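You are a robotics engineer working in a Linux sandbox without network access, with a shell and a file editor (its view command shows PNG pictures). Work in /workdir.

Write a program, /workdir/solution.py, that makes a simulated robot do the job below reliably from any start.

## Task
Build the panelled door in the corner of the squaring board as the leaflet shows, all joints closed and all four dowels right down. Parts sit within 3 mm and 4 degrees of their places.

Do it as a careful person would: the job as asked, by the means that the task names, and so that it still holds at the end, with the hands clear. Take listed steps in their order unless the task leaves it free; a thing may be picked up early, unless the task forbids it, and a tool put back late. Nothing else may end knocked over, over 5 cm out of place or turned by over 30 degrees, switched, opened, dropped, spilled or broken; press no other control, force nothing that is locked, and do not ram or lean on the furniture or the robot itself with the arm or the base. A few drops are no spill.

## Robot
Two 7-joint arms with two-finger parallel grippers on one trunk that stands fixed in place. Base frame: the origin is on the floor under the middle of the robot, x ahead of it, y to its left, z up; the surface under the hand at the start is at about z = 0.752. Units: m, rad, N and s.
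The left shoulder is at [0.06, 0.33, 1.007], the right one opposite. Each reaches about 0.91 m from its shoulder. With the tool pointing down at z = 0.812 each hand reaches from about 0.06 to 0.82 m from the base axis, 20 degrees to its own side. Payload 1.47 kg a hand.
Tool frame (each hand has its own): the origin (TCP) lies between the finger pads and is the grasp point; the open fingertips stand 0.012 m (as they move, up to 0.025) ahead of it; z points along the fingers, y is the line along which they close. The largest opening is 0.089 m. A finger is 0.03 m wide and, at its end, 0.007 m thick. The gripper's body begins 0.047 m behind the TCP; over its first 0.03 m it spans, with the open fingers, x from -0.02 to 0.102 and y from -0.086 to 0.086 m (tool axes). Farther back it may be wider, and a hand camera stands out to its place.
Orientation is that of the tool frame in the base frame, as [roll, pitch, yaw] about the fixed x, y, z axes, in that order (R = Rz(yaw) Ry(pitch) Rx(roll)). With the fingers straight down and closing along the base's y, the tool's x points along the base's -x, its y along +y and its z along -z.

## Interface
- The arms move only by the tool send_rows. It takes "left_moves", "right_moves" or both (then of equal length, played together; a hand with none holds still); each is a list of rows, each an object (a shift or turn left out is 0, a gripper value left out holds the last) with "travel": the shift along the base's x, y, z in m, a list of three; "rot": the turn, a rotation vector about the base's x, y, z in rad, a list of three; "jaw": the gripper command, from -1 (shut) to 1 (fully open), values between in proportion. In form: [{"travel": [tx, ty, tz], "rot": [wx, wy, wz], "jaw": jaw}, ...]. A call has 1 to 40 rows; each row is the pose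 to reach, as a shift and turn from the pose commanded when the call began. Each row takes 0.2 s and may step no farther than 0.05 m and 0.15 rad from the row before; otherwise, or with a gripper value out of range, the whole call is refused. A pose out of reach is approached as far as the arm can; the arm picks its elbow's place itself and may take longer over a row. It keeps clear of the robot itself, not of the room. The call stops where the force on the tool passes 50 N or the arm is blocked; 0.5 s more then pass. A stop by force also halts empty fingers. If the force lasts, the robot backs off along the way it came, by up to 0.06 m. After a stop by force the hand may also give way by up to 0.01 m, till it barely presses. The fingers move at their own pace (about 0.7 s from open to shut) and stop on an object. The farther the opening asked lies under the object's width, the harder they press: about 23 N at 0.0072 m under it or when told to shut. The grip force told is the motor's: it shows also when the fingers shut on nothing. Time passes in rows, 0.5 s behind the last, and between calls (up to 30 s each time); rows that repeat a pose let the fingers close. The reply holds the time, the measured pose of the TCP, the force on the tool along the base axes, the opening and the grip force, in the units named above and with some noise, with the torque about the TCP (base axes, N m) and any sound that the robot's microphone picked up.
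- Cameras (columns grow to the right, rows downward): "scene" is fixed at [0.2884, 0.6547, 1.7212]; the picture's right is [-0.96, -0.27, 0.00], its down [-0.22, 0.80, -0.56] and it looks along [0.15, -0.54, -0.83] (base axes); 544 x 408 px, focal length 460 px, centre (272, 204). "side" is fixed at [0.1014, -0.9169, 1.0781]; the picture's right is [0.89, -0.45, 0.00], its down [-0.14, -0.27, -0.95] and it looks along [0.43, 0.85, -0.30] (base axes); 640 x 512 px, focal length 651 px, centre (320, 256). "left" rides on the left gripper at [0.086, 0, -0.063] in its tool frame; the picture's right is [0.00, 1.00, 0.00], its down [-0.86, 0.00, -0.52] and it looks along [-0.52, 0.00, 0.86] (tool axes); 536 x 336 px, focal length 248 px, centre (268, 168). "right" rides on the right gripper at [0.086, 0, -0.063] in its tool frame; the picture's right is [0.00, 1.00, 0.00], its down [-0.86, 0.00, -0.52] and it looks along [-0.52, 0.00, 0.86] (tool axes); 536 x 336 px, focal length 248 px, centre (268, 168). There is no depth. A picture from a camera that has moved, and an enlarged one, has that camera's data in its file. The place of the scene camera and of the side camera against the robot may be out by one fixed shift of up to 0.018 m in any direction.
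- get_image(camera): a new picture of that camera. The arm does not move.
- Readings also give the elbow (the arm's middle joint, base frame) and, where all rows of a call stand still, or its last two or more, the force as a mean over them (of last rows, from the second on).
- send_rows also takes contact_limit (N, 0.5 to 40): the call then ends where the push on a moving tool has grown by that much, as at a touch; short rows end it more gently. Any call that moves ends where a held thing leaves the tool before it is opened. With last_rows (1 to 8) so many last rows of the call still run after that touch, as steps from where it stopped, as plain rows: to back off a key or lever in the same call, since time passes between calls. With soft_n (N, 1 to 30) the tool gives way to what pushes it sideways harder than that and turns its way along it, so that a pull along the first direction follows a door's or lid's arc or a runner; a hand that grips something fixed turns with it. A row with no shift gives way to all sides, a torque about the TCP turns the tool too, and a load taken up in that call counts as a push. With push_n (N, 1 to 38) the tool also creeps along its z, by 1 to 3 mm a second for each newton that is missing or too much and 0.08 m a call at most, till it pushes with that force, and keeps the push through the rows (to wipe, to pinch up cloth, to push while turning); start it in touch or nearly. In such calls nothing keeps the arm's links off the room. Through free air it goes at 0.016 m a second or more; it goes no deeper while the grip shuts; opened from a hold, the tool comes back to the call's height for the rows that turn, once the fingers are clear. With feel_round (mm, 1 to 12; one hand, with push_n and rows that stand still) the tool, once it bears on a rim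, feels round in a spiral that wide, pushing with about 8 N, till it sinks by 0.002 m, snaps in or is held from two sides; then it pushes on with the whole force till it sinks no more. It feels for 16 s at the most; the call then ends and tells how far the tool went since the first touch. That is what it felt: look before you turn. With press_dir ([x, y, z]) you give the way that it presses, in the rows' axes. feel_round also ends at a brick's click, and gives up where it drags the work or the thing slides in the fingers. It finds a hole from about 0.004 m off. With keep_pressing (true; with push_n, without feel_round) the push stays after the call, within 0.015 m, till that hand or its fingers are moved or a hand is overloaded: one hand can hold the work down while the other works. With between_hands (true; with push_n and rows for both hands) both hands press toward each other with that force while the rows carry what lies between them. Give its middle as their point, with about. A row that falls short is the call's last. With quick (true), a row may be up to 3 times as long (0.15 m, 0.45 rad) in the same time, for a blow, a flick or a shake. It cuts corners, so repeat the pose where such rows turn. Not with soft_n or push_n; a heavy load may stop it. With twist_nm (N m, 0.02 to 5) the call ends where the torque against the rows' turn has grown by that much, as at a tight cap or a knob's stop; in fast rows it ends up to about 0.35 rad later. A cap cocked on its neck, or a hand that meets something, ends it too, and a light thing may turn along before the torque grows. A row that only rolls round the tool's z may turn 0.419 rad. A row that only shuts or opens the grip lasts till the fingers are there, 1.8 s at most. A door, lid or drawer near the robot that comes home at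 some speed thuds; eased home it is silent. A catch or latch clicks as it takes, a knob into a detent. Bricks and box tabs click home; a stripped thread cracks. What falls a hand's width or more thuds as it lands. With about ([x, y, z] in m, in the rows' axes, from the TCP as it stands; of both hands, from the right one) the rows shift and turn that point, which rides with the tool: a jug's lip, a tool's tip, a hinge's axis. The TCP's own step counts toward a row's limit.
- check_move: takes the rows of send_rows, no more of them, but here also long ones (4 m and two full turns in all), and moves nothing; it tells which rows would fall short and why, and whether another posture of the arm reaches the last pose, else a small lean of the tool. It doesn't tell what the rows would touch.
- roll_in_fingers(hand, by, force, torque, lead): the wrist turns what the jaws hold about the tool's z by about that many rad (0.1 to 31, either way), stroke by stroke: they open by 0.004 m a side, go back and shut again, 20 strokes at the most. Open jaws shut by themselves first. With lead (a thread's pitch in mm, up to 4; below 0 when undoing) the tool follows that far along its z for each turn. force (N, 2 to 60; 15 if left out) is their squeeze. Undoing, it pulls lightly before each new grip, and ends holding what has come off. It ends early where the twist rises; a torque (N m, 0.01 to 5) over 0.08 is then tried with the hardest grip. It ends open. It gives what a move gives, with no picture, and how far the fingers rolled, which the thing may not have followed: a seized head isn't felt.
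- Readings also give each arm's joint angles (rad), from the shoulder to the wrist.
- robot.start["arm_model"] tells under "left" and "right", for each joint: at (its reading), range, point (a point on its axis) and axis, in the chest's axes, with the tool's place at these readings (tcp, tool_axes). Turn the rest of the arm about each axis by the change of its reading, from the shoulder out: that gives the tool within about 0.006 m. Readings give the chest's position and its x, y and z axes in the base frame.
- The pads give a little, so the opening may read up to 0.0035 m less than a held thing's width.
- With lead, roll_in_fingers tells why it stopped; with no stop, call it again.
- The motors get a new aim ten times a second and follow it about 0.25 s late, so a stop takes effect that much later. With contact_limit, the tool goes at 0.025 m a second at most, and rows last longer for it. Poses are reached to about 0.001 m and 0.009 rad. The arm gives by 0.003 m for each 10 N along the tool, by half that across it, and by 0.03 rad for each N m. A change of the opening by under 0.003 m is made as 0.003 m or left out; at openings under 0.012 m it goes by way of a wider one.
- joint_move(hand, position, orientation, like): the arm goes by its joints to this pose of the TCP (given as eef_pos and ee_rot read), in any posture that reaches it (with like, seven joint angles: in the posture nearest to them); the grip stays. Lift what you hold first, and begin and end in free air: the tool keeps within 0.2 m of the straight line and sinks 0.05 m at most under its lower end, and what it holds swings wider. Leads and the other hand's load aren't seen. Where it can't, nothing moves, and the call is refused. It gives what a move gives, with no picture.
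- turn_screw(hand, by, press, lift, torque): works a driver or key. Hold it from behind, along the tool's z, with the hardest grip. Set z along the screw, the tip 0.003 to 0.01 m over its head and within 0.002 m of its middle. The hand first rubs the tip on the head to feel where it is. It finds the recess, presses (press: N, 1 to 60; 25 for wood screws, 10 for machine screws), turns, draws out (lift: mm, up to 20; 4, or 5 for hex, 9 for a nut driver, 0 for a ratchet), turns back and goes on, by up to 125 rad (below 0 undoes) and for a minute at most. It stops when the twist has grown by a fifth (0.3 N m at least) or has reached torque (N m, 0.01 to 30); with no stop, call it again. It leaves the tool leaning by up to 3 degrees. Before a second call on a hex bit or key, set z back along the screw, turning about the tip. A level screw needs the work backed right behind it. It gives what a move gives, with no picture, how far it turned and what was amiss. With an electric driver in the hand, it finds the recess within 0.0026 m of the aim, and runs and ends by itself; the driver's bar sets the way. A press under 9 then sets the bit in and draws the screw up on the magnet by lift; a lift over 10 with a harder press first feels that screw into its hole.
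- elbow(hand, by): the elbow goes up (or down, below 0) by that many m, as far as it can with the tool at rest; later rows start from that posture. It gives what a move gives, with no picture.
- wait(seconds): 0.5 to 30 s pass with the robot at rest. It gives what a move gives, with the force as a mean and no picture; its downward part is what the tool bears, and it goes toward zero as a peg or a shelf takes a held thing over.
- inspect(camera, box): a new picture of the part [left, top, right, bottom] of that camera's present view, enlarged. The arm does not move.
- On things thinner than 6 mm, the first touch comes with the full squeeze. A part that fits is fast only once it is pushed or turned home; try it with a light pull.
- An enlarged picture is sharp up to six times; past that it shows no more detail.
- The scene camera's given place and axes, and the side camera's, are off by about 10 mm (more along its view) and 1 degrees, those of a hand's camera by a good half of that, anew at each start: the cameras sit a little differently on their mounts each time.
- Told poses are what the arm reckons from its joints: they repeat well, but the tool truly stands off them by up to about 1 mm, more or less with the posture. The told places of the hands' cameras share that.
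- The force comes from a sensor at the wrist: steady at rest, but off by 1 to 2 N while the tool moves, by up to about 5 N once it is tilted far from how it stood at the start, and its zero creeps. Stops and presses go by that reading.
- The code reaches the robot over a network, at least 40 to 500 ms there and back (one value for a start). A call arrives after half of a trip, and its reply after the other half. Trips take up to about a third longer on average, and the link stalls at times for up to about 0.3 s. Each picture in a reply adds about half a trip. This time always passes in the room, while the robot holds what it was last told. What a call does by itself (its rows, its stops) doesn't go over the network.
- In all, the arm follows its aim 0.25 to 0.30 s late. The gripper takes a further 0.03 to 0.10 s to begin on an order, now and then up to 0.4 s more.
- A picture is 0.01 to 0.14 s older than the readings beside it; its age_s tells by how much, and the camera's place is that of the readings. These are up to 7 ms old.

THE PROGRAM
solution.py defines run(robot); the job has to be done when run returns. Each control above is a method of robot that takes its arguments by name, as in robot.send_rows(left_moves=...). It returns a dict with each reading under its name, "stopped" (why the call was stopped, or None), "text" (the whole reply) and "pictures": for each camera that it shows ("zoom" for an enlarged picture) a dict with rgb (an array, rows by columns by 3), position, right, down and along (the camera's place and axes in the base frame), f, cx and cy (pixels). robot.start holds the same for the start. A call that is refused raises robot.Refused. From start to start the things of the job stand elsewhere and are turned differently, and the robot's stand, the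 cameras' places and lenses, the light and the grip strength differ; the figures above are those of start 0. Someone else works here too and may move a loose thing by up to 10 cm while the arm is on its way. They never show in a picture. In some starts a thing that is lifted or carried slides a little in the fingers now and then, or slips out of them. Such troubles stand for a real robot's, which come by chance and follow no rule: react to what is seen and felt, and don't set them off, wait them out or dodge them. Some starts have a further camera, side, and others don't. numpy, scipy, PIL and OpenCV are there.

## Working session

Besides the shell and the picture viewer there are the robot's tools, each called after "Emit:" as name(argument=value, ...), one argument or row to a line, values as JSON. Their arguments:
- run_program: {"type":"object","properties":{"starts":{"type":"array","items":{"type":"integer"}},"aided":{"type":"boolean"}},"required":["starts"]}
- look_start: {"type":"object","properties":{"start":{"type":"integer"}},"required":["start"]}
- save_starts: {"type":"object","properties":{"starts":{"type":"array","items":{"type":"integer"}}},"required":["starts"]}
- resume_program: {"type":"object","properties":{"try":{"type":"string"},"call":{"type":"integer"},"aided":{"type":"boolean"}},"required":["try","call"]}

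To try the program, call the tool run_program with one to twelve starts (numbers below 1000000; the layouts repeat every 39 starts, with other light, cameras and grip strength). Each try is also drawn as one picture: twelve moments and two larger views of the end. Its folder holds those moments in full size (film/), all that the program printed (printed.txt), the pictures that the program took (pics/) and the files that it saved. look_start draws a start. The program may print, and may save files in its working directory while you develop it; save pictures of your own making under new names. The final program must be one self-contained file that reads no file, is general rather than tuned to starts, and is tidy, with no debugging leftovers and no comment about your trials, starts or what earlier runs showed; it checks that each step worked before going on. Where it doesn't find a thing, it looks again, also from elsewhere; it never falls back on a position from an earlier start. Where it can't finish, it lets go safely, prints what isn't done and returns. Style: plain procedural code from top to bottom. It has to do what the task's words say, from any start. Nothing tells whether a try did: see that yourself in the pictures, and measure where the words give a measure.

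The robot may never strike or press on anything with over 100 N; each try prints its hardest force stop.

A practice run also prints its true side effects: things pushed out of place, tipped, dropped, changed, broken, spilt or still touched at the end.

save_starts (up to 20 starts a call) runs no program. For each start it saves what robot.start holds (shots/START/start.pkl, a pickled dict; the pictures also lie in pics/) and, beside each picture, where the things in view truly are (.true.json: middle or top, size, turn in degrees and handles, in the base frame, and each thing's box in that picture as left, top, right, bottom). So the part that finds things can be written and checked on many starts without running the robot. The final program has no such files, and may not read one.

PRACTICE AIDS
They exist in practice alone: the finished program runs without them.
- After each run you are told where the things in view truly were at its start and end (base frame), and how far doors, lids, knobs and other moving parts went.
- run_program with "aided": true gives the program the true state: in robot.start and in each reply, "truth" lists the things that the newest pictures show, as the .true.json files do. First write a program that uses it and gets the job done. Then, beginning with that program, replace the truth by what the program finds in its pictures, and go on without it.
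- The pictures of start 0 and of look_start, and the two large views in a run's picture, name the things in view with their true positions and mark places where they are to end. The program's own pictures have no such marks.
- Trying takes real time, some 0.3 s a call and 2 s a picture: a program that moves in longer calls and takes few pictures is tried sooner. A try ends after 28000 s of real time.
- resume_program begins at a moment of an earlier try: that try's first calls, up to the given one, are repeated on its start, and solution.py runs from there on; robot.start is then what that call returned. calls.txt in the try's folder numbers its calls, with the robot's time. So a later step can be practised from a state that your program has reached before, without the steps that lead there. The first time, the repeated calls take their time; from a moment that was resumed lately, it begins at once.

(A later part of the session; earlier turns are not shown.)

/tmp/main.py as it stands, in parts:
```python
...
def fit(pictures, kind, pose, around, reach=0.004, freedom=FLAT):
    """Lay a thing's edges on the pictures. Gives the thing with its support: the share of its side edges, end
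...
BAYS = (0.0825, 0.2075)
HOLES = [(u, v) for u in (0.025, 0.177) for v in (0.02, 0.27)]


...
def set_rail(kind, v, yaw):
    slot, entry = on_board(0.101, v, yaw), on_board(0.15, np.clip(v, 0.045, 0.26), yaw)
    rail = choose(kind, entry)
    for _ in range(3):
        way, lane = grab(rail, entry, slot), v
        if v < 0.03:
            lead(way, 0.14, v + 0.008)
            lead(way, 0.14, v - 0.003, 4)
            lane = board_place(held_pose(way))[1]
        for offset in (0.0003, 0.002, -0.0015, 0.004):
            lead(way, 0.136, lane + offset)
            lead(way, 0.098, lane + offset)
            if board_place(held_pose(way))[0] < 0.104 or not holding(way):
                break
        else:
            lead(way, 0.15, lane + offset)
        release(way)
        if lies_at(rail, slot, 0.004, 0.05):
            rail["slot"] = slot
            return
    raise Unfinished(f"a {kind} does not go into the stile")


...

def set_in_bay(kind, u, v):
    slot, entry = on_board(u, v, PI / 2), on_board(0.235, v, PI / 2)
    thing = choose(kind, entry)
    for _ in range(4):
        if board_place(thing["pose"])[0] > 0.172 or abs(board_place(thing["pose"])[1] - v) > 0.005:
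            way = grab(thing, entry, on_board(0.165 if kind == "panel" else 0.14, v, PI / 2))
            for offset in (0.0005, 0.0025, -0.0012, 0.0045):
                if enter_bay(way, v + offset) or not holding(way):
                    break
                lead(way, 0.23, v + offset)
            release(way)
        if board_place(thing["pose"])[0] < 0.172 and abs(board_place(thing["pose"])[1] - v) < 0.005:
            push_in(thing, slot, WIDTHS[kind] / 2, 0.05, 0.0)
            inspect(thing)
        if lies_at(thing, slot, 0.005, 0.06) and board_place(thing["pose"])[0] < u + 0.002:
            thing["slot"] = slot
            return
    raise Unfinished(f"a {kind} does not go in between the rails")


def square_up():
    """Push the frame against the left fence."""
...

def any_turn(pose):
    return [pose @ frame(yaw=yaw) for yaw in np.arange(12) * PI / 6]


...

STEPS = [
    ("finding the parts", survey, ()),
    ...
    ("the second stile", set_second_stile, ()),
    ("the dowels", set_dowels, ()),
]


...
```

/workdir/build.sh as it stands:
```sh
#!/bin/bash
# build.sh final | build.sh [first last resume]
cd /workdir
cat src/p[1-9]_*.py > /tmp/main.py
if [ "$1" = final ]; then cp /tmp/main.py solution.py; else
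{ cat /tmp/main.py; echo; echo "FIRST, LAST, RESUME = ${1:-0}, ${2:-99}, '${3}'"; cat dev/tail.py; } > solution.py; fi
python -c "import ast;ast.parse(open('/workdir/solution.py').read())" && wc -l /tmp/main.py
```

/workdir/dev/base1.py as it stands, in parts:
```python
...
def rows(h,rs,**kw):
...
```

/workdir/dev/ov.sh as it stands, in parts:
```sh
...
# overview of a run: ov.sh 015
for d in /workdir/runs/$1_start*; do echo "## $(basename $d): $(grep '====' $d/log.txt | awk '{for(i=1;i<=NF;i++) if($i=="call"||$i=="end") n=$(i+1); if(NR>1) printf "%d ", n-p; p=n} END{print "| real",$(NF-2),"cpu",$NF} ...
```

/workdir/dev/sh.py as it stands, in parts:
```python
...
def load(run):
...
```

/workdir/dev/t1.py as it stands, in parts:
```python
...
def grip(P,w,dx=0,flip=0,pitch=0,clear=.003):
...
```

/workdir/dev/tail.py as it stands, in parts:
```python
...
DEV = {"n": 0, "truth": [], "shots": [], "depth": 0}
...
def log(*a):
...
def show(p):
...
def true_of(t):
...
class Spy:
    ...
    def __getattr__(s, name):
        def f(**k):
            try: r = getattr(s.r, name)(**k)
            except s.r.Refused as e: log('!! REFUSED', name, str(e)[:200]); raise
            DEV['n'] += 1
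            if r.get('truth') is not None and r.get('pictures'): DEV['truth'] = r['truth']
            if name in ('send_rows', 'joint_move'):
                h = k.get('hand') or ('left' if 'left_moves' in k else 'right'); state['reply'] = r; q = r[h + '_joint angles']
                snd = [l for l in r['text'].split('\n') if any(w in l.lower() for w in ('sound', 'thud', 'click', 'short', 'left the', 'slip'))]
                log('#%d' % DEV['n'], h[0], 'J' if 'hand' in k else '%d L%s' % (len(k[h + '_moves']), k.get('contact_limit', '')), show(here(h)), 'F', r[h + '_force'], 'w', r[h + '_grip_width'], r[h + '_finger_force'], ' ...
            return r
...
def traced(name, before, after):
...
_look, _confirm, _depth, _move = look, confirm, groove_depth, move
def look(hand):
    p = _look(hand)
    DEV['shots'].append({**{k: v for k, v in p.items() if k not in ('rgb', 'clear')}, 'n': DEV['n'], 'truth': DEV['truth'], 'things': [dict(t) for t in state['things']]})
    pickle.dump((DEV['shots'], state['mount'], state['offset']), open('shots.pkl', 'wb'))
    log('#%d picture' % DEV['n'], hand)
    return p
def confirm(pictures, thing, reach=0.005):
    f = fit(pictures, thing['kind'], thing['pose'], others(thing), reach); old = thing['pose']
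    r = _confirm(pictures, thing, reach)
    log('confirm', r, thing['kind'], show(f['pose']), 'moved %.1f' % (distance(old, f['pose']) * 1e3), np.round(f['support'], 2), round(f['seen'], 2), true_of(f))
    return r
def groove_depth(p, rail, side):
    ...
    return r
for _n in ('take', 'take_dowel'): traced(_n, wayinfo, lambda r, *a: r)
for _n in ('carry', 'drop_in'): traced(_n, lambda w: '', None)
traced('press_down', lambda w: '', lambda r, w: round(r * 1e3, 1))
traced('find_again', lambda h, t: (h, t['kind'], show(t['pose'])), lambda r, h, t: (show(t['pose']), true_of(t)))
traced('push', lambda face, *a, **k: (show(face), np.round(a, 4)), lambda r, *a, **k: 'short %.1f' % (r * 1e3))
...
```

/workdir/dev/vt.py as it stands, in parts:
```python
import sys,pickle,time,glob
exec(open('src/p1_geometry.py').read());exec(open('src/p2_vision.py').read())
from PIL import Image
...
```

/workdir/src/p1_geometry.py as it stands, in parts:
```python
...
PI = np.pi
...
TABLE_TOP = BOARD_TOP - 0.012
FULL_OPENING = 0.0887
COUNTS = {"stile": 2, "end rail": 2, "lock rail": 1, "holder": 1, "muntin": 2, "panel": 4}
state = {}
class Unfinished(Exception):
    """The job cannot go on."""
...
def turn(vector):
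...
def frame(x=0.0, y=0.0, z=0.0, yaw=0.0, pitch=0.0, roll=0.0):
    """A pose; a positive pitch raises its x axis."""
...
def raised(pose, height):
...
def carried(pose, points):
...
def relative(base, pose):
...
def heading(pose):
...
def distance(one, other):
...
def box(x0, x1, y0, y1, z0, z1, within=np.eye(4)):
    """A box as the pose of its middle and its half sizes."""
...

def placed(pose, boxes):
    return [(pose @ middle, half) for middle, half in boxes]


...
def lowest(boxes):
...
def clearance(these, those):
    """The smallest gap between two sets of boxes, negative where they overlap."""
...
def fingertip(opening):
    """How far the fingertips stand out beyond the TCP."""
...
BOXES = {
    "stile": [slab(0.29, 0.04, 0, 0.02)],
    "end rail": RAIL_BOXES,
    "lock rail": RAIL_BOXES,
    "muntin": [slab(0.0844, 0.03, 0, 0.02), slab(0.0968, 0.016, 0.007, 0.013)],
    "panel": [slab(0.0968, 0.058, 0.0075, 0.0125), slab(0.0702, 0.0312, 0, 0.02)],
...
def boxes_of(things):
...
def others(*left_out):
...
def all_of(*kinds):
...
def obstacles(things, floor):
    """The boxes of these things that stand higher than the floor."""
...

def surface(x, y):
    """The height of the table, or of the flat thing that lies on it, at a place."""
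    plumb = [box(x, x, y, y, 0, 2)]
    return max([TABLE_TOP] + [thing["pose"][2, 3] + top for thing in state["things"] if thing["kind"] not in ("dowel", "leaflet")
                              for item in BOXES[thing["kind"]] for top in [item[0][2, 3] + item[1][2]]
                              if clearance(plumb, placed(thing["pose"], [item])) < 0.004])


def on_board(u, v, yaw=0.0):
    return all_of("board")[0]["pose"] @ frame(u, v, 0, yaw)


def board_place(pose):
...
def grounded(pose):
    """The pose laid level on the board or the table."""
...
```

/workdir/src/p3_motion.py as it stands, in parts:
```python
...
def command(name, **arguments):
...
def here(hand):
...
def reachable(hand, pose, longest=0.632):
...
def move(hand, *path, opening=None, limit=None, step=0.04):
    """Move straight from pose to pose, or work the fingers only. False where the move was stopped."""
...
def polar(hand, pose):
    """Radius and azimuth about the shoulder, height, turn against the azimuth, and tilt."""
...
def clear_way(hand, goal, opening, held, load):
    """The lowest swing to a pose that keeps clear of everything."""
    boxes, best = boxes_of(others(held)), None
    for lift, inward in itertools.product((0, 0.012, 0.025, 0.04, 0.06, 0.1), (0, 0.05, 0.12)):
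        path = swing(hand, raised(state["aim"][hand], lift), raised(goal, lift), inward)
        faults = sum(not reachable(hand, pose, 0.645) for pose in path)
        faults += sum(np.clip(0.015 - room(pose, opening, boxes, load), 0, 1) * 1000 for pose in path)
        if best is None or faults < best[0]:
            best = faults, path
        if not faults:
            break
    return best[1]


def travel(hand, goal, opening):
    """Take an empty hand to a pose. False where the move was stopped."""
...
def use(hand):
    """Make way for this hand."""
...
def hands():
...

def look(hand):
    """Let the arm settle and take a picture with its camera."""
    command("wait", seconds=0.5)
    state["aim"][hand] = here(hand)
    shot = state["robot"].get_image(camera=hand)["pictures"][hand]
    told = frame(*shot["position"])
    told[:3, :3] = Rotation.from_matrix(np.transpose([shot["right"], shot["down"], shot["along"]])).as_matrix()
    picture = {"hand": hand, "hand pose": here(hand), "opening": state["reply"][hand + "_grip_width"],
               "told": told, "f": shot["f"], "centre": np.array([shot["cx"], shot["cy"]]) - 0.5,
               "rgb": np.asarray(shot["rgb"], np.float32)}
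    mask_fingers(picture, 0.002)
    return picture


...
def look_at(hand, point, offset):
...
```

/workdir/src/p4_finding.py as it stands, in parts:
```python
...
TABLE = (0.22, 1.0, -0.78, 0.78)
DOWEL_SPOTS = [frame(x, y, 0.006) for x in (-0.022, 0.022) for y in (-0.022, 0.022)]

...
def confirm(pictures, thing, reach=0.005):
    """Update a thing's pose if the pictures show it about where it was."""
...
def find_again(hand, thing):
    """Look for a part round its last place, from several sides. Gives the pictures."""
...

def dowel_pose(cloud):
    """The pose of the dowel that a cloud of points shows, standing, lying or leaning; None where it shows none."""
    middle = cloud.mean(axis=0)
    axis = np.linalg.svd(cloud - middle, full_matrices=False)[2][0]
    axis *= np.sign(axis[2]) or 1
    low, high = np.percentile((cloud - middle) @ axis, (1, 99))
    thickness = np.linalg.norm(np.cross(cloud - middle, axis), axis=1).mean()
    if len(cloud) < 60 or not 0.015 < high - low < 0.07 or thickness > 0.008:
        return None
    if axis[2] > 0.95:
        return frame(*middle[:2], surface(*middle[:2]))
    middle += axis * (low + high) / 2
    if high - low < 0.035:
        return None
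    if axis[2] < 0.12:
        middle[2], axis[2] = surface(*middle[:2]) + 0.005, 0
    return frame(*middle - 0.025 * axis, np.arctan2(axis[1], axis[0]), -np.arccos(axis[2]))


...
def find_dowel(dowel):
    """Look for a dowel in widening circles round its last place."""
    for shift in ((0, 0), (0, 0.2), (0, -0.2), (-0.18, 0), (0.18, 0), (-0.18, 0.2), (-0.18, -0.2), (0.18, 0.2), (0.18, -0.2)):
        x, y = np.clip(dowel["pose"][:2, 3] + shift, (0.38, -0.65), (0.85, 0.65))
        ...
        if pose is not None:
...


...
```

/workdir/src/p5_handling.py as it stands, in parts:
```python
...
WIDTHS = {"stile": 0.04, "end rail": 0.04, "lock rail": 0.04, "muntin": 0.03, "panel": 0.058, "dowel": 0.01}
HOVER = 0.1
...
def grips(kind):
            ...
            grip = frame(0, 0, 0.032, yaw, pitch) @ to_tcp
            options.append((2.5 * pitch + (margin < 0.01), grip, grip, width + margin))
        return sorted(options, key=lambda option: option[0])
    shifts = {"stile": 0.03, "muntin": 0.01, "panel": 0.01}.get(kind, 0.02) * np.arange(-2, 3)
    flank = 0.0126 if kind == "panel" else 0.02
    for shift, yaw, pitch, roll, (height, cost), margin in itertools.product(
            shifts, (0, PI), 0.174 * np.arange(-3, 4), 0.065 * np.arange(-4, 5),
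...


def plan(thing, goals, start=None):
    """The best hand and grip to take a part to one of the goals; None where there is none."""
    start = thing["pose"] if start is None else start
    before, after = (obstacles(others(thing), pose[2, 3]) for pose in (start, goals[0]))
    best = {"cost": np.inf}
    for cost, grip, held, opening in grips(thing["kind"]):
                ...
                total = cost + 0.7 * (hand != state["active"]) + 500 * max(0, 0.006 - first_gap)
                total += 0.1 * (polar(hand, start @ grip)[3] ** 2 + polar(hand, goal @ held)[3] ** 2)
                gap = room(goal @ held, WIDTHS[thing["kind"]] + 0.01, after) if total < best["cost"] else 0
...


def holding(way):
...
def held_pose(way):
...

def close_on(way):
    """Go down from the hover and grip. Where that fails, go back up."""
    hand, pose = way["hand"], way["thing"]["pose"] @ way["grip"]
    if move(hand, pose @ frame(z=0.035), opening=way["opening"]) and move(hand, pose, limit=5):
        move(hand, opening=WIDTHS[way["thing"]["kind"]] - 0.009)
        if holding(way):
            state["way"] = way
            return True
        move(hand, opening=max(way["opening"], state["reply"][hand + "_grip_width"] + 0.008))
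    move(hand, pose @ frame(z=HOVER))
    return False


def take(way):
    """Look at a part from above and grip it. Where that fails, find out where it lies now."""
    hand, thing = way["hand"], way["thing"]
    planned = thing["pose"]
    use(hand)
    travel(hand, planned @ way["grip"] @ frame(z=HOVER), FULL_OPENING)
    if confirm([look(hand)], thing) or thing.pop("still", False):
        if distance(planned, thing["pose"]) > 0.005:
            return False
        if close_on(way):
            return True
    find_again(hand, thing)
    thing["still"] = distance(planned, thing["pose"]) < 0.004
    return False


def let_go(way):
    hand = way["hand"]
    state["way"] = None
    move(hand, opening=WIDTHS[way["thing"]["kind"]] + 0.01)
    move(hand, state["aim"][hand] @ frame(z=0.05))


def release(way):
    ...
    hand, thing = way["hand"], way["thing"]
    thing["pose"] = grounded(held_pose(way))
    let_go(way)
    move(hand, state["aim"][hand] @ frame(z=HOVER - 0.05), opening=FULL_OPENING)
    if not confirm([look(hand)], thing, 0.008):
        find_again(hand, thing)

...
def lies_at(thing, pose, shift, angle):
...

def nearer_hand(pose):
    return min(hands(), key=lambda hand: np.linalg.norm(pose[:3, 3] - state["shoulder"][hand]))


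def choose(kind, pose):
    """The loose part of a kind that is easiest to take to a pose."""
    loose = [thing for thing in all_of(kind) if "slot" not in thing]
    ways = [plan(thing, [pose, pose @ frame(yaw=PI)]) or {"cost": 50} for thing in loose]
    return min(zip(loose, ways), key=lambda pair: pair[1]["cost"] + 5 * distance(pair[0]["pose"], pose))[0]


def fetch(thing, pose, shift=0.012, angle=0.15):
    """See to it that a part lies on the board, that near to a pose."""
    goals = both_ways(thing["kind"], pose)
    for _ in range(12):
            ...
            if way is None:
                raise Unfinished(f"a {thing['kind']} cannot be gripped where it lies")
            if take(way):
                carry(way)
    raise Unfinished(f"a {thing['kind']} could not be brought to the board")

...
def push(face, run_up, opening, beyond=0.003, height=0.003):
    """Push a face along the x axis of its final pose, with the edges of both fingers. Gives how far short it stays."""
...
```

```bash
cd /workdir && python - <<'E'
p='src/p1_geometry.py';s=open(p).read()
old=s[s.index('def surface('):s.index('def on_board(')]
s=s.replace(old,'''def surface(x, y):
    """The height of the table at a place, or of the flat thing that lies there."""
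    flat = boxes_of(others(*all_of("dowel", "leaflet")))
    return max([TABLE_TOP] + [middle[2, 3] + half[2] for middle, half in flat
                              if clearance([box(x, x, y, y, 0, 2)], [(middle, half)]) < 0.002])


''')
s=s.replace('''def placed(pose, boxes):''','''def ground(z):
    return box(0, 2, -1, 1, z - 0.1, z)


def placed(pose, boxes):''')
open(p,'w').write(s)

p='src/p3_motion.py';s=open(p).read()
s=s.replace("boxes, best = boxes_of(others(held)), None","boxes, best = boxes_of(others(held)) + [ground(TABLE_TOP)], None")
s=s.replace('''def look(hand):
    """Let the arm settle and take a picture with its camera."""
    command("wait", seconds=0.5)
    state["aim"][hand] = here(hand)
''','''def nearer_hand(pose):
    return min(hands(), key=lambda hand: np.linalg.norm(pose[:3, 3] - state["shoulder"][hand]))


def settle(hand):
    """Let the arm come to rest, and count later rows from where it stands."""
    command("wait", seconds=0.5)
    state["aim"][hand] = here(hand)


def look(hand):
    """Take a picture with a hand's camera."""
    settle(hand)
''')
open(p,'w').write(s)

p='src/p4_finding.py';s=open(p).read()
s=s.replace('''DOWEL_SPOTS = [''','''HOLES = [(u, v) for u in (0.025, 0.177) for v in (0.02, 0.27)]
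DOWEL_SPOTS = [''')
s=s.replace('''def dowel_pose(cloud):''','''def sockets():
    """The poses of dowels that stand in the door's holes or in the holder's."""
    return [on_board(u, v) for u, v in HOLES] + [all_of("holder")[0]["pose"] @ spot for spot in DOWEL_SPOTS]


def dowel_pose(cloud):''')
s=s.replace('''        return frame(*middle[:2], surface(*middle[:2]))
''','''        near = [pose for pose in sockets() if np.linalg.norm(pose[:2, 3] - middle[:2]) < 0.005]
        return near[0] if near else frame(*middle[:2], surface(*middle[:2]))
''')
s=s.replace('''    """Look for a dowel in widening circles round its last place."""
''','''    """Look for a dowel at its last place, and then round about."""
    dowel.pop("spot", None)
''')
open(p,'w').write(s)

p='src/p5_handling.py';s=open(p).read()
s=s.replace('''            options.append((2.5 * pitch + (margin < 0.01), grip, grip, width + margin))
''','''            options.append((2.5 * pitch + (margin < 0.01), grip, grip, width + margin))
        for yaw, pitch, margin in itertools.product((0, PI), (0.67, 0.78, 0.9, 1.02), (0.014, 0.008)):
            by_corner = frame(0.0047, 0, 0.043, pitch=pitch) @ frame(-0.015, yaw=yaw) @ to_tcp
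            options.append((6 + 2 * abs(pitch - 0.78) + (margin < 0.01), by_corner, by_corner, width + margin))
''')
s=s.replace('''    before, after = (obstacles(others(thing), pose[2, 3]) for pose in (start, goals[0]))
''','''    floors = (lowest(placed(pose, BOXES[thing["kind"]])) for pose in (start, goals[0]))
    before, after = (obstacles(others(thing), floor) + [ground(floor - 0.0035)] for floor in floors)
''')
s=s.replace('''                total += 0.1 * (polar(''','''                total += sum(2 for tried in thing.get("failed", []) if tried["hand"] == hand
                             and np.abs(tried["grip"] - grip)[:2].max() < 0.2 and distance(tried["grip"], grip) < 0.015)
                total += 0.1 * (polar(''')
old=s[s.index('def close_on('):s.index('def let_go(')]
s=s.replace(old,'''def close_on(way):
    """Go down from the hover and grip. Where that fails, go back up."""
    hand, thing, pose = way["hand"], way["thing"], way["thing"]["pose"] @ way["grip"]
    if move(hand, pose @ frame(z=0.035), opening=way["opening"]):
        move(hand, pose, limit=5)
    if distance(here(hand), pose) < 0.004:
        move(hand, opening=WIDTHS[thing["kind"]] - 0.009)
        if holding(way):
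            state["way"] = way
            return True
        move(hand, opening=max(way["opening"], state["reply"][hand + "_grip_width"] + 0.008))
    move(hand, pose @ frame(z=HOVER))
    thing.setdefault("failed", []).append(way)
    return False


def take(way):
    """Look at a part from above and grip it. Where that fails, find out where it and its neighbours lie now."""
    hand, thing = way["hand"], way["thing"]
    planned = thing["pose"]
    use(hand)
    travel(hand, planned @ way["grip"] @ frame(z=HOVER), FULL_OPENING)
    if confirm([look(hand)], thing) or thing.pop("still", False):
        if distance(planned, thing["pose"]) > 0.005:
            return False
        if close_on(way):
            return True
    pictures = find_again(hand, thing)
    thing["still"] = distance(planned, thing["pose"]) < 0.004
    for other in all_of(*COUNTS):
        if thing["still"] and "slot" not in other and distance(other["pose"], planned) < 0.2 and not confirm(pictures, other):
            find_again(hand, other)
    return False


''')
s=s.replace('''    thing["pose"] = grounded(held_pose(way))
    let_go(way)
    move(hand, state["aim"][hand] @ frame(z=HOVER - 0.05), opening=FULL_OPENING)
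    if not confirm([look(hand)], thing, 0.008):
''','''    thing["pose"], dropped = grounded(held_pose(way)), not holding(way)
    let_go(way)
    move(hand, state["aim"][hand] @ frame(z=HOVER - 0.05), opening=FULL_OPENING)
    if dropped or not confirm([look(hand)], thing, 0.008):
''')
old=s[s.index('def nearer_hand('):s.index('def choose(')]
s=s.replace(old,'''def drag(thing):
    """Draw a part that cannot be gripped to a freer place, with the fingertips on its top."""
    hand, pose, options = nearer_hand(thing["pose"]), thing["pose"], []
    boxes = obstacles(others(thing), pose[2, 3])
    for angle, length in itertools.product(np.arange(12) * PI / 6, (0.02, 0.04, 0.07)):
        shifts = [frame(run * np.cos(angle), run * np.sin(angle)) for run in np.linspace(0, length, 5)]
        gaps = [min(0.025, clearance(placed(shift @ pose, BOXES[thing["kind"]]), boxes)) for shift in shifts]
        remote = abs(polar(hand, shifts[-1] @ pose)[0] - 0.5)
        options.append((gaps[-1] + 3 * (min(gaps) - gaps[0]) - 0.03 * length - 0.08 * remote, shifts[-1]))
    shift = max(options, key=lambda option: option[0])[1]
    for pitch in (0, 0.2, 0.4, 0.6, 0.8):
        top = frame(*carried(pose, (0, 0, 0.02)), polar(hand, pose)[1], pitch) @ frame(0.015 * (pitch > 0), 0, fingertip(0.01))
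        if reachable(hand, top):
            break
    use(hand)
    travel(hand, raised(top, 0.03), 0.01)
    if not move(hand, raised(top, -0.012), limit=3, step=0.004):
        pressed = raised(state["aim"][hand], -0.002)
        move(hand, pressed)
        move(hand, shift @ pressed, limit=12, step=0.004)
    move(hand, raised(state["aim"][hand], 0.05))
    thing["pose"] = shift @ pose
    find_again(hand, thing)


''')
s=s.replace('''                raise Unfinished(f"a {thing['kind']} cannot be gripped where it lies")
            if take(way):''','''                drag(thing)
            elif take(way):''')
s=s.replace('''f"a {thing['kind']} could''','''f"the {thing['kind']} could''')
open(p,'w').write(s)

p='src/p6_job.py';s=open(p).read()
s=s.replace('''HOLES = [(u, v) for u in (0.025, 0.177) for v in (0.02, 0.27)]
''','')
s=s.replace('f"a {kind} does','f"the {kind} does')
s=s.replace('''def set_in_bay(''','''def in_bay(thing, v):
    u, across, height = relative(on_board(0, 0), thing["pose"])[:3, 3]
    return u < 0.172 and abs(across - v) < 0.005 and height < 0.003


def set_in_bay(''')
s=s.replace('''if board_place(thing["pose"])[0] > 0.172 or abs(board_place(thing["pose"])[1] - v) > 0.005:''','if not in_bay(thing, v):')
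s=s.replace('''if board_place(thing["pose"])[0] < 0.172 and abs(board_place(thing["pose"])[1] - v) < 0.005:''','if in_bay(thing, v):')
old=s[s.index('def any_turn('):s.index('STEPS = [')]
s=s.replace(old,'''def entries(socket):
    """The poses in which a dowel may be let go in a hole."""
    return [socket @ frame(z=0.006, yaw=yaw) for yaw in np.arange(12) * PI / 6]


def plan_dowel(dowel, socket):
    """A way to a hole, or else to a free one from which the dowel can be taken on. One that lies may go either end up."""
    free = [pose for pose in sockets() if all(distance(pose, one["pose"]) > 0.01 for one in all_of("dowel"))]
    for stop in [socket] + free:
        if stop is socket or plan(dowel, entries(socket), stop):
            ends = [dowel["pose"], dowel["pose"] @ frame(z=0.05, roll=PI)][:1 + (dowel["pose"][2, 2] < 0.3)]
            ways = [(plan(dowel, entries(stop), end), end) for end in ends]
            if any(way for way, _ in ways):
                way, dowel["pose"] = min((pair for pair in ways if pair[0]), key=lambda pair: pair[0]["cost"])
                return way
    raise Unfinished("a dowel cannot be taken to its hole")


def take_dowel(way):
    """Look that the holder is still in its place and grip a dowel. Where that fails, find out where it is now."""
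    hand, dowel, holder = way["hand"], way["thing"], all_of("holder")[0]
    planned = dowel["pose"]
    use(hand)
    travel(hand, planned @ way["grip"] @ frame(z=HOVER), FULL_OPENING)
    if "spot" in dowel:
        if not confirm([look(hand)], holder):
            find_again(hand, holder)
        for one in all_of("dowel"):
            if "spot" in one:
                one["pose"] = holder["pose"] @ one["spot"]
        if distance(planned, dowel["pose"]) > 0.005 or distance(here(hand), planned @ way["grip"] @ frame(z=HOVER)) > 0.01:
            return False
    else:
        settle(hand)
    if close_on(way):
        return True
    find_dowel(dowel)
    return False


def drop_in(way):
    """Carry the dowel in the hand to its hole, feel for the hole and let the dowel down into it."""
    hand, dowel, goal = way["hand"], way["thing"], way["goal"] @ way["held"]
    dowel.pop("spot", None)
    if move(hand, raised(state["aim"][hand], 0.035)) and holding(way):
        haul(hand, raised(goal, 0.034), dowel, placed(np.linalg.inv(way["held"]), BOXES["dowel"]))
        settle(hand)
    for x, y in ((0, 0), (1, 0), (-1, 0), (0, 1), (0, -1), (2, 0), (-2, 0), (3, 0), (-3, 0), (4, 0), (-4, 0)):
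        height = here(hand)[2, 3] - goal[2, 3]
        if not holding(way) or height < 0.009:
            break
        shift = frame(*turn((0, 0, heading(goal))) @ (0.0025 * x, 0.0025 * y, 0))
        if x or y:
            move(hand, raised(state["aim"][hand], 0.006), raised(shift @ goal, height + 0.006))
        move(hand, shift @ goal, limit=5, step=0.004)
    entered = distance(held_pose(way), way["goal"]) < 0.014
    dowel["pose"] = raised(way["goal"], -0.006) if entered else grounded(held_pose(way))
    let_go(way)
    if not entered:
        find_dowel(dowel)


def press_down(dowel):
    """Press on a dowel with the fingertips. True where its top is felt at the right height."""
    way = plan(dowel, [dowel["pose"]])
    if way is None:
        return False
    hand, lean = way["hand"], np.arccos(min(1, way["held"][2, 2]))
    top = raised(way["goal"] @ way["held"], 0.018 + 0.004 * np.tan(lean)) @ frame(z=fingertip(0) - fingertip(0.01))
    use(hand)
    travel(hand, raised(top, 0.03), 0.004)
    move(hand, raised(top, -0.006), limit=6, step=0.004)
    proud = here(hand)[2, 3] - top[2, 3]
    move(hand, raised(top, 0.04))
    return -0.004 < proud < 0.0025


def set_dowel(socket):
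    dowel = choose("dowel", socket)
    for _ in range(10):
        if distance(dowel["pose"], socket) > 0.004:
            way = plan_dowel(dowel, socket)
            if take_dowel(way):
                drop_in(way)
        elif press_down(dowel):
            dowel["slot"] = socket
            return
        else:
            find_dowel(dowel)
    raise Unfinished("a dowel does not go down")


def set_dowels():
    """Fill the holes, beginning with the one farthest from the holder."""
    for socket in sorted(sockets()[:4], key=lambda pose: -distance(pose, all_of("holder")[0]["pose"])):
        set_dowel(socket)


def check_door():
    """Push the door into the corner once more, and look at all its parts."""
    square_up()
    push(on_board(0.202, 0.145, PI), 0.01, 0.07)
    middle = on_board(0.101, 0.145)
    pictures = [look_at(nearer_hand(middle), middle[:3, 3], (0.04, side, 0.27)) for side in (0.07, -0.07)]
    for thing in all_of("stile", "end rail", "lock rail", "muntin"):
        if not (confirm(pictures, thing, 0.003) and lies_at(thing, thing["slot"], 0.0035, 0.06)):
            print(f"One {thing['kind']} was not seen in its place at the end.")


''')
s=s.replace('''    ("the dowels", set_dowels, ()),
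''','''    ("the dowels", set_dowels, ()),
    ("the last check", check_door, ()),
''')
open(p,'w').write(s)

p='dev/tail.py';s=open(p).read()
s=s.replace('''            try: r = getattr(s.r, name)(**k)
''','''            if name == 'send_rows' and DEV.pop('drop', None):
                key = [a for a in k if a.endswith('_moves')][0]; rows = k[key]; i = int(RNG.integers(0, max(1, len(rows) - 2)))
                jaw = rows[0]['jaw']; rows = rows[:i + 1] + [dict(q, jaw=min(1, jaw + .45)) for q in rows[i + 1:i + 4]]
                s.r.send_rows(**{key: rows}); r = dict(s.r.send_rows(**{key: [{'jaw': jaw}] * 2}), stopped='INJECTED at row %d of %d' % (i, len(k[key]))); DEV['n'] += 2
                state['reply'] = r; log('!! DROP', r['stopped'], show(here(key[:-6]))); return r
            try: r = getattr(s.r, name)(**k)
''')
s=s.replace('''for _n in ('take', 'take_dowel')''','''_haul = haul
def haul(hand, goal, held, load):
    if RNG.random() < DROP[held['kind'] == 'dowel'] and held.get('drops', 0) < 1:
        DEV['drop'] = True; held['drops'] = held.get('drops', 0) + 1
    return _haul(hand, goal, held, load)
RNG = np.random.default_rng()
def dinfo(p):
    if p is None: return 'none'
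    c = carried(p, (0, 0, .025)); T = [q for q in DEV['truth'] if q['name'] == 'walnut dowel']
    q = min(T, key=lambda q: np.linalg.norm(q['centre'] - c)) if T else None
    return '%s mid %s axis %s' % (show(frame(*c)), np.round(c, 4), np.round(p[:3, 2], 2)) + (' truth-est %s yaw %s tilt %s' % (np.round((q['centre'] - c) * 1e3, 1), q['yaw'], q['tilt']) if q else '')
traced('spot_dowel', lambda h, d, x, y: (h, round(x, 3), round(y, 3)), lambda r, *a: dinfo(r))
traced('drag', lambda t: (t['kind'], show(t['pose'])), lambda r, t: show(t['pose']))
for _n in ('take', 'take_dowel')''')
s=s.replace("lambda r, w: round(r * 1e3, 1))","lambda r, w: r)")
s=s.replace("lambda r, h, t: (show(t['pose']), true_of(t)))","lambda r, h, t: (show(t['pose']), 'tilt %.0f' % np.degrees(np.arccos(min(1, t['pose'][2, 2]))), true_of(t)))")
s=s.replace("""    f = fit(pictures, thing['kind'], thing['pose'], others(thing), reach); old = thing['pose']
    r = _confirm(pictures, thing, reach)
""","""    old = thing['pose']
    r = _confirm(pictures, thing, reach)
    f = thing if r else fit(pictures, thing['kind'], thing['pose'], others(thing), reach)
""")
s=s.replace("'things': [dict(t) for t in state['things']]","'things': [{k: v for k, v in t.items() if k != 'failed'} for t in state['things']]")
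open(p,'w').write(s)
s=open('build.sh').read()
s=s.replace('''cat dev/tail.py;''','''echo "DROP = ${DROP:-0, 0}"; cat dev/tail.py;''')
open('build.sh','w').write(s)
E
./build.sh; cat > dev/dt.py <<'E'
import pickle,time,sys
exec(open('/tmp/main.py').read())
np.set_printoptions(suppress=True,precision=3,linewidth=200)
rng=np.random.default_rng(0)
for run in ('015_start7','015_start6','015_start3'):
    saved,_=pickle.load(open(f'runs/{run}/state12.pkl','rb'));state.update(saved)
    d=all_of('dowel')[0];H=all_of('holder')[0]['pose']
    for k in range(14):
        hole=sockets()[k%4];f=rng.random();x,y=(H[:2,3]*(1-f)+hole[:2,3]*f)+rng.normal(0,.03,2)
        d['pose']=frame(x,y,surface(x,y)+.005,rng.random()*6.28,-PI/2)@frame(z=-.025)
        if clearance(boxes_of([d]),boxes_of(others(d)))<-.001: continue
        t=time.time()
        try: w=plan_dowel(d,hole);print(run,k,np.array([x,y,d['pose'][2,3]]),w['hand'],'%.1f'%w['cost'],Rotation.from_matrix(w['grip'][:3,:3]).as_euler('ZYX'),'direct',distance(w['goal'],hole)<.01,'%.1fs'%(time.time()-t))
        except Unfinished as e: print(run,k,np.array([x,y,d['pose'][2,3]]),e,'%.1fs'%(time.time()-t))
E
python dev/dt.py
```

```text
1423 /tmp/main.py
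015_start7 0 [0.733 0.253 0.745] left 8.4 [3.142 0.67  0.   ] direct True 0.2s
015_start7 1 [0.74  0.017 0.777] right 7.8 [3.142 0.67  0.   ] direct True 0.2s
015_start7 2 [0.621 0.243 0.745] right 7.7 [3.142 0.67  0.   ] direct True 0.2s
015_start7 3 [ 0.591 -0.084  0.777] right 7.5 [3.142 0.67  0.   ] direct True 0.2s
015_start7 5 [0.805 0.388 0.769] left 10.0 [3.142 0.67  0.   ] direct False 0.3s
015_start7 6 [0.647 0.218 0.745] right 7.8 [3.142 0.67  0.   ] direct True 0.2s
015_start7 7 [0.637 0.017 0.777] right 7.6 [3.142 0.67  0.   ] direct True 0.3s
015_start7 8 [0.775 0.39  0.769] a dowel cannot be taken to its hole 0.9s
015_start7 10 [0.699 0.294 0.745] left 8.2 [3.142 0.67  0.   ] direct True 0.2s
015_start7 11 [0.679 0.253 0.745] a dowel cannot be taken to its hole 1.7s
015_start7 12 [0.801 0.409 0.769] a dowel cannot be taken to its hole 0.5s
015_start7 13 [ 0.746 -0.096  0.777] right 7.7 [3.142 0.67  0.   ] direct True 0.2s
015_start6 0 [0.627 0.077 0.745] a dowel cannot be taken to its hole 2.7s
015_start6 1 [0.57  0.075 0.745] a dowel cannot be taken to its hole 2.8s
015_start6 2 [0.549 0.198 0.769] right 7.5 [3.142 0.67  0.   ] direct True 0.3s
015_start6 3 [0.482 0.044 0.745] right 7.5 [3.142 0.67  0.   ] direct True 0.5s
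015_start6 4 [0.587 0.169 0.745] a dowel cannot be taken to its hole 1.9s
015_start6 6 [0.509 0.081 0.745] a dowel cannot be taken to its hole 2.7s
015_start6 7 [ 0.524 -0.113  0.777] right 7.5 [3.142 0.67  0.   ] direct True 0.4s
015_start6 9 [ 0.599 -0.258  0.777] right 7.4 [3.142 0.67  0.   ] direct True 0.2s
015_start6 10 [ 0.466 -0.037  0.777] right 7.4 [3.142 0.67  0.   ] direct True 0.4s
015_start6 11 [ 0.524 -0.181  0.777] right 7.4 [3.142 0.67  0.   ] direct True 0.3s
015_start6 12 [0.568 0.093 0.745] a dowel cannot be taken to its hole 2.3s
015_start6 13 [ 0.622 -0.1    0.777] right 7.4 [3.142 0.67  0.   ] direct True 0.2s
015_start3 0 [0.739 0.111 0.745] a dowel cannot be taken to its hole 1.5s
015_start3 2 [0.601 0.037 0.777] right 7.6 [3.142 0.67  0.   ] direct True 0.3s
015_start3 3 [ 0.568 -0.209  0.777] right 7.4 [3.142 0.67  0.   ] direct True 0.2s
015_start3 4 [0.711 0.114 0.745] left 8.5 [3.142 0.67  0.   ] direct True 0.1s
015_start3 5 [0.788 0.08  0.745] a dowel cannot be taken to its hole 0.6s
015_start3 6 [0.729 0.125 0.745] left 8.2 [3.142 0.67  0.   ] direct True 0.2s
015_start3 7 [0.751 0.231 0.745] left 8.6 [3.142 0.67  0.   ] direct True 0.1s
015_start3 8 [0.719 0.016 0.777] right 7.8 [3.142 0.67  0.   ] direct True 0.2s
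015_start3 9 [0.783 0.097 0.745] left 9.2 [3.142 0.78  0.   ] direct False 0.2s
015_start3 10 [0.613 0.105 0.745] left 8.2 [3.142 0.67  0.   ] direct True 0.2s
015_start3 11 [0.752 0.229 0.745] left 9.6 [3.142 0.67  0.   ] direct True 0.1s
015_start3 12 [0.713 0.016 0.777] right 7.9 [3.142 0.67  0.   ] direct True 0.2s
015_start3 13 [ 0.726 -0.151  0.777] right 7.8 [3.142 0.67  0.   ] direct True 0.2s
```

```bash
cd /workdir && python - <<'E'
p='src/p5_handling.py';s=open(p).read()
s=s.replace("(0.67, 0.78, 0.9, 1.02), (0.014, 0.008))","(0.67, 0.78, 0.9, 1.02, 1.3, PI / 2), (0.014, 0.008))")
open(p,'w').write(s)
p='src/p6_job.py';s=open(p).read()
old=s[s.index('def plan_dowel('):s.index('def take_dowel(')]
s=s.replace(old,'''def plan_dowel(dowel, socket):
    """A way to a hole, or else to a free hole or the door's top, from where the dowel can be taken on."""
    free = [pose for pose in sockets() if all(distance(pose, one["pose"]) > 0.01 for one in all_of("dowel"))]
    rests = [on_board(0.101, 0.145, yaw) @ frame(-0.025, 0, 0.025, pitch=-PI / 2) for yaw in np.arange(4) * PI / 2]
    either_end_up = [dowel["pose"], dowel["pose"] @ frame(z=0.05, roll=PI)][:1 + (dowel["pose"][2, 2] < 0.3)]
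    for stop in [socket] + free + rests:
        if stop is socket or plan(dowel, entries(socket), stop):
            ways = [plan(dowel, entries(stop) if stop[2, 2] > 0.5 else [stop], pose) for pose in either_end_up]
            if any(ways):
                best = np.argmin([way["cost"] if way else np.inf for way in ways])
                dowel["pose"] = either_end_up[best]
                return ways[best]
    raise Unfinished("a dowel cannot be taken to its hole")


''')
s=s.replace('''    entered = distance(held_pose(way), way["goal"]) < 0.014''','''    entered = way["goal"][2, 2] > 0.5 and distance(held_pose(way), way["goal"]) < 0.014''')
open(p,'w').write(s)
E
DROP="0, 1" ./build.sh 12 99 015_start7; python dev/dt.py | grep -v "True"; grep "step 12" runs/015_start7/log.txt
```

```text
1425 /tmp/main.py
015_start7 5 [0.805 0.388 0.769] left 10.0 [3.142 0.67  0.   ] direct False 0.2s
015_start7 8 [0.775 0.39  0.769] a dowel cannot be taken to its hole 2.0s
015_start7 11 [0.679 0.253 0.745] left 9.1 [ 3.142  1.3   -0.   ] direct False 3.3s
015_start7 12 [0.801 0.409 0.769] a dowel cannot be taken to its hole 1.4s
015_start6 0 [0.627 0.077 0.745] right 8.4 [ 3.142  1.3   -0.   ] direct False 3.7s
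015_start6 1 [0.57  0.075 0.745] right 8.4 [ 3.142  1.3   -0.   ] direct False 3.7s
015_start6 4 [0.587 0.169 0.745] a dowel cannot be taken to its hole 2.9s
015_start6 6 [0.509 0.081 0.745] right 8.4 [ 3.142  1.3   -0.   ] direct False 5.6s
015_start6 12 [0.568 0.093 0.745] right 8.4 [ 3.142  1.3   -0.   ] direct False 4.7s
015_start3 0 [0.739 0.111 0.745] right 8.6 [ 3.142  1.02  -0.   ] direct False 2.9s
015_start3 5 [0.788 0.08  0.745] a dowel cannot be taken to its hole 2.4s
015_start3 9 [0.783 0.097 0.745] left 9.2 [3.142 0.78  0.   ] direct False 0.3s
==== step 12 the dowels after call 515 real 1203 cpu 57
```

Emit:
resume_program(
  try="runs/015_start7",
  call=515,
  aided=true,
)

```text
start 7: the program ran to its end; ended at 1377 s after 270 calls; force stops 0; side effects: none; picture: runs/016_start7/film.png
truly, at the start (base frame, m): door stile middle [0.594, 0.216, 0.75], turned -4.0 degrees; end rail middle [0.535, 0.364, 0.75], turned -90.0 degrees; short muntin middle [0.708, -0.249, 0.75], turned -108.0 degrees; raised panel middle [0.552, -0.221, 0.75], turned -89.0 degrees; raised panel middle [0.464, -0.229, 0.75], turned -77.0 degrees; door stile middle [0.579, 0.298, 0.75], turned -2.0 degrees; end rail middle [0.532, 0.506, 0.75], turned 37.0 degrees; short muntin middle [0.576, -0.501, 0.75], turned 9.0 degrees; raised panel middle [0.605, -0.354, 0.75], turned -87.0 degrees; raised panel middle [0.467, -0.366, 0.75], turned -96.0 degrees; lock rail middle [0.869, -0.324, 0.75], turned 104.0 degrees; walnut dowel middle [0.74, 0.441, 0.771], turned -81.0 degrees; walnut dowel middle [0.783, 0.448, 0.771], turned -81.0 degrees; walnut dowel middle [0.747, 0.398, 0.771], turned -81.0 degrees; walnut dowel middle [0.79, 0.405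, 0.771], turned -81.0 degrees; peg holder middle [0.765, 0.423, 0.752], turned -81.0 degrees
truly, at the end (base frame, m): door stile middle [0.726, 0.0, 0.762], turned -90.0 degrees; end rail middle [0.645, 0.125, 0.762], turned -90.0 degrees; short muntin middle [0.646, 0.063, 0.762], turned -90.0 degrees; raised panel middle [0.684, 0.063, 0.762], turned -90.0 degrees; raised panel middle [0.684, -0.062, 0.762], turned -90.0 degrees; door stile middle [0.565, 0.001, 0.762], turned 90.0 degrees; end rail middle [0.645, -0.124, 0.762], turned 90.0 degrees; short muntin middle [0.646, -0.062, 0.762], turned 90.0 degrees; raised panel middle [0.608, 0.063, 0.762], turned 90.0 degrees; raised panel middle [0.608, -0.062, 0.762], turned -90.0 degrees; lock rail middle [0.645, 0.001, 0.762], turned 90.0 degrees; walnut dowel middle [0.739, 0.441, 0.771], turned -81.0 degrees; walnut dowel middle [0.783, 0.448, 0.771], turned -81.0 degrees; walnut dowel middle [0.688, 0.047, 0.777], turned -17.0 degrees; walnut dowel middle [0.789, 0.404, 0.771], turned -81.0 degrees
Stopped: a dowel cannot be taken to its hole. Not done: the dowels, the last check.
```

```bash
cd /workdir; grep -v " J \|picture\| 2 L " runs/016_start7/log.txt | sed 's/ F \[/ [/; s/ j3,5,7 [-0-9. ]* t / t /; s/stopped in row \([0-9]*\) ([a-z]* hand): the force on the tool changed.*/STOP\1/' | cut -c1-190 | head -70; grep picture runs/016_start7/log.txt | awk '{printf "%s ",$1}'
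```

```text
==== step 12 the dowels after call 515 real 0 cpu 2
>take_dowel left dowel cost 0.7 shift 0 z 57.1 ypr [0. 0. 0.] open 24 from (746.7 398.6 746.0 9.3) to B(177.0 270.0 6.0 150.0)
 confirm True holder (765.4 423.9 740.0 9.4) moved 0.5 [ 1.  1. nan] 0.91 truth-est(-0.5 -0.8 0.0 -90 tilt 0)
 #524 l 1 L5 (746.5 399.1 802.2 9.4) [0.0, 1.5, 0.4] w 0.0244 0.1 t 922.2 
 #525 l 1 L (747.0 398.3 802.4 9.4) [0.0, 1.7, 0.6] w 0.01 28.1 t 923.6 
<take_dowel True
>drop_in 
 #526 l 1 L (747.2 398.5 836.0 9.4) [0.0, 1.5, 0.0] w 0.01 28.0 t 925.5 
 !! DROP INJECTED at row 10 of 20 B(84.6 142.6 105.3 161.0)
 #530 l 1 L B(84.6 142.6 105.1 161.0) [-0.3, 1.6, 0.3] w 0.02 0.2 t 934.2 
 >spot_dowel ('left', np.float64(0.662), np.float64(0.003))
 <spot_dowel none
 >spot_dowel ('left', np.float64(0.662), np.float64(0.203))
 <spot_dowel none
 >spot_dowel ('right', np.float64(0.662), np.float64(-0.197))
 <spot_dowel B(203.5 305.1 -7.0 -180.0) mid [ 0.5427 -0.16    0.745 ] axis [ 1.   -0.01  0.  ] truth-est [145.3 207.   32. ] yaw -17.0 tilt 90
 >spot_dowel ('right', np.float64(0.518), np.float64(-0.16))
 <spot_dowel B(86.0 209.1 32.6 -180.0) mid [ 0.6603 -0.0641  0.7846] axis [-0.06 -0.98  0.2 ] truth-est [ 27.7 111.1  -7.6] yaw -17.0 tilt 90
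>take_dowel right dowel cost 6.4 shift -24 z 50.3 ypr [  0. -45.   0.] open 24 from B(84.4 184.7 27.5 86.3) to B(177.0 270.0 6.0 -150.0)
 #618 r 1 L5 B(87.2 228.9 60.9 86.5) [-1.5, 0.4, -0.4] w 0.0244 0.1 t 1082.8 
 #619 r 1 L B(87.3 229.2 60.9 86.5) [-1.5, 0.3, -0.5] w 0.0 22.6 t 1084.1 
 #620 r 1 L B(87.4 229.2 60.9 86.5) [-1.5, 0.3, -0.3] w 0.024 0.0 t 1085.5 
 #621 r 3 L B(90.9 284.3 144.6 86.5) [-1.9, 0.7, -0.4] w 0.024 0.1 t 1087.2 
 >spot_dowel ('right', np.float64(0.662), np.float64(-0.04))
 <spot_dowel none
 >spot_dowel ('left', np.float64(0.662), np.float64(0.16))
 <spot_dowel none
 >spot_dowel ('right', np.float64(0.662), np.float64(-0.24))
 <spot_dowel none
 >spot_dowel ('right', np.float64(0.482), np.float64(-0.04))
 <spot_dowel B(159.0 189.0 17.5 -180.0) mid [ 0.5873 -0.0438  0.7695] axis [-0.03 -1.    0.  ] truth-est [100.7  90.8   7.5] yaw -17.0 tilt 90
 >spot_dowel ('right', np.float64(0.588), np.float64(-0.019))
 <spot_dowel B(62.0 116.8 25.0 -180.0) mid [0.6843 0.0283 0.777 ] axis [0.98 0.18 0.  ] truth-est [ 3.7 18.7  0. ] yaw -17.0 tilt 90
<take_dowel False
>take_dowel right dowel cost 7.4 shift -23 z 53.3 ypr [180.  38.   0.] open 24 from B(37.4 112.2 25.0 -169.4) to B(177.0 270.0 6.0 -30.0)
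 #732 r 1 L5 B(89.6 122.3 47.2 -169.4) [-0.8, -2.6, -1.4] w 0.0244 0.6 t 1275.0 
 #733 r 1 L B(89.8 122.2 47.2 -169.4) [-0.6, -2.4, -1.9] w 0.0 22.8 t 1276.3 
 #734 r 1 L B(89.8 122.2 47.2 -169.4) [-0.6, -2.5, -2.0] w 0.024 0.1 t 1278.0 
 #735 r 3 L B(166.9 137.1 109.8 -169.4) [-0.8, -2.5, -2.0] w 0.024 0.0 t 1279.4 
 >spot_dowel ('left', np.float64(0.709), np.float64(0.033))
 <spot_dowel (838.6 -24.8 745.0 0.0) mid [ 0.8386 -0.0248  0.745 ] axis [0.15 0.99 0.  ] truth-est [-150.6   71.8   32. ] yaw -17.0 tilt 90
 >spot_dowel ('right', np.float64(0.835), np.float64(-0.05))
 <spot_dowel (841.9 -28.0 745.0 0.0) mid [ 0.8419 -0.028   0.745 ] axis [0.22 0.97 0.  ] truth-est [-153.9   75.    32. ] yaw -17.0 tilt 90
<take_dowel False
==== end 785 real 536 cpu 30
#522 #535 #539 #543 #547 #551 #555 #559 #563 #567 #571 #577 #581 #585 #589 #593 #597 #601 #605 #609 #613 #625 #629 #633 #637 #641 #648 #652 #656 #660 #664 #671 #675 #679 #683 #687 #691 #695 #699 #703 #707 #711 #715 #719 #723 #727 #743 #747 #751 #755 #759 #767 #771 #775 #779 #783 
```

```bash
cd /workdir && python dev/sh.py 016_start7 1 535 539 543 547 551 711
```

```text
(no output)
```

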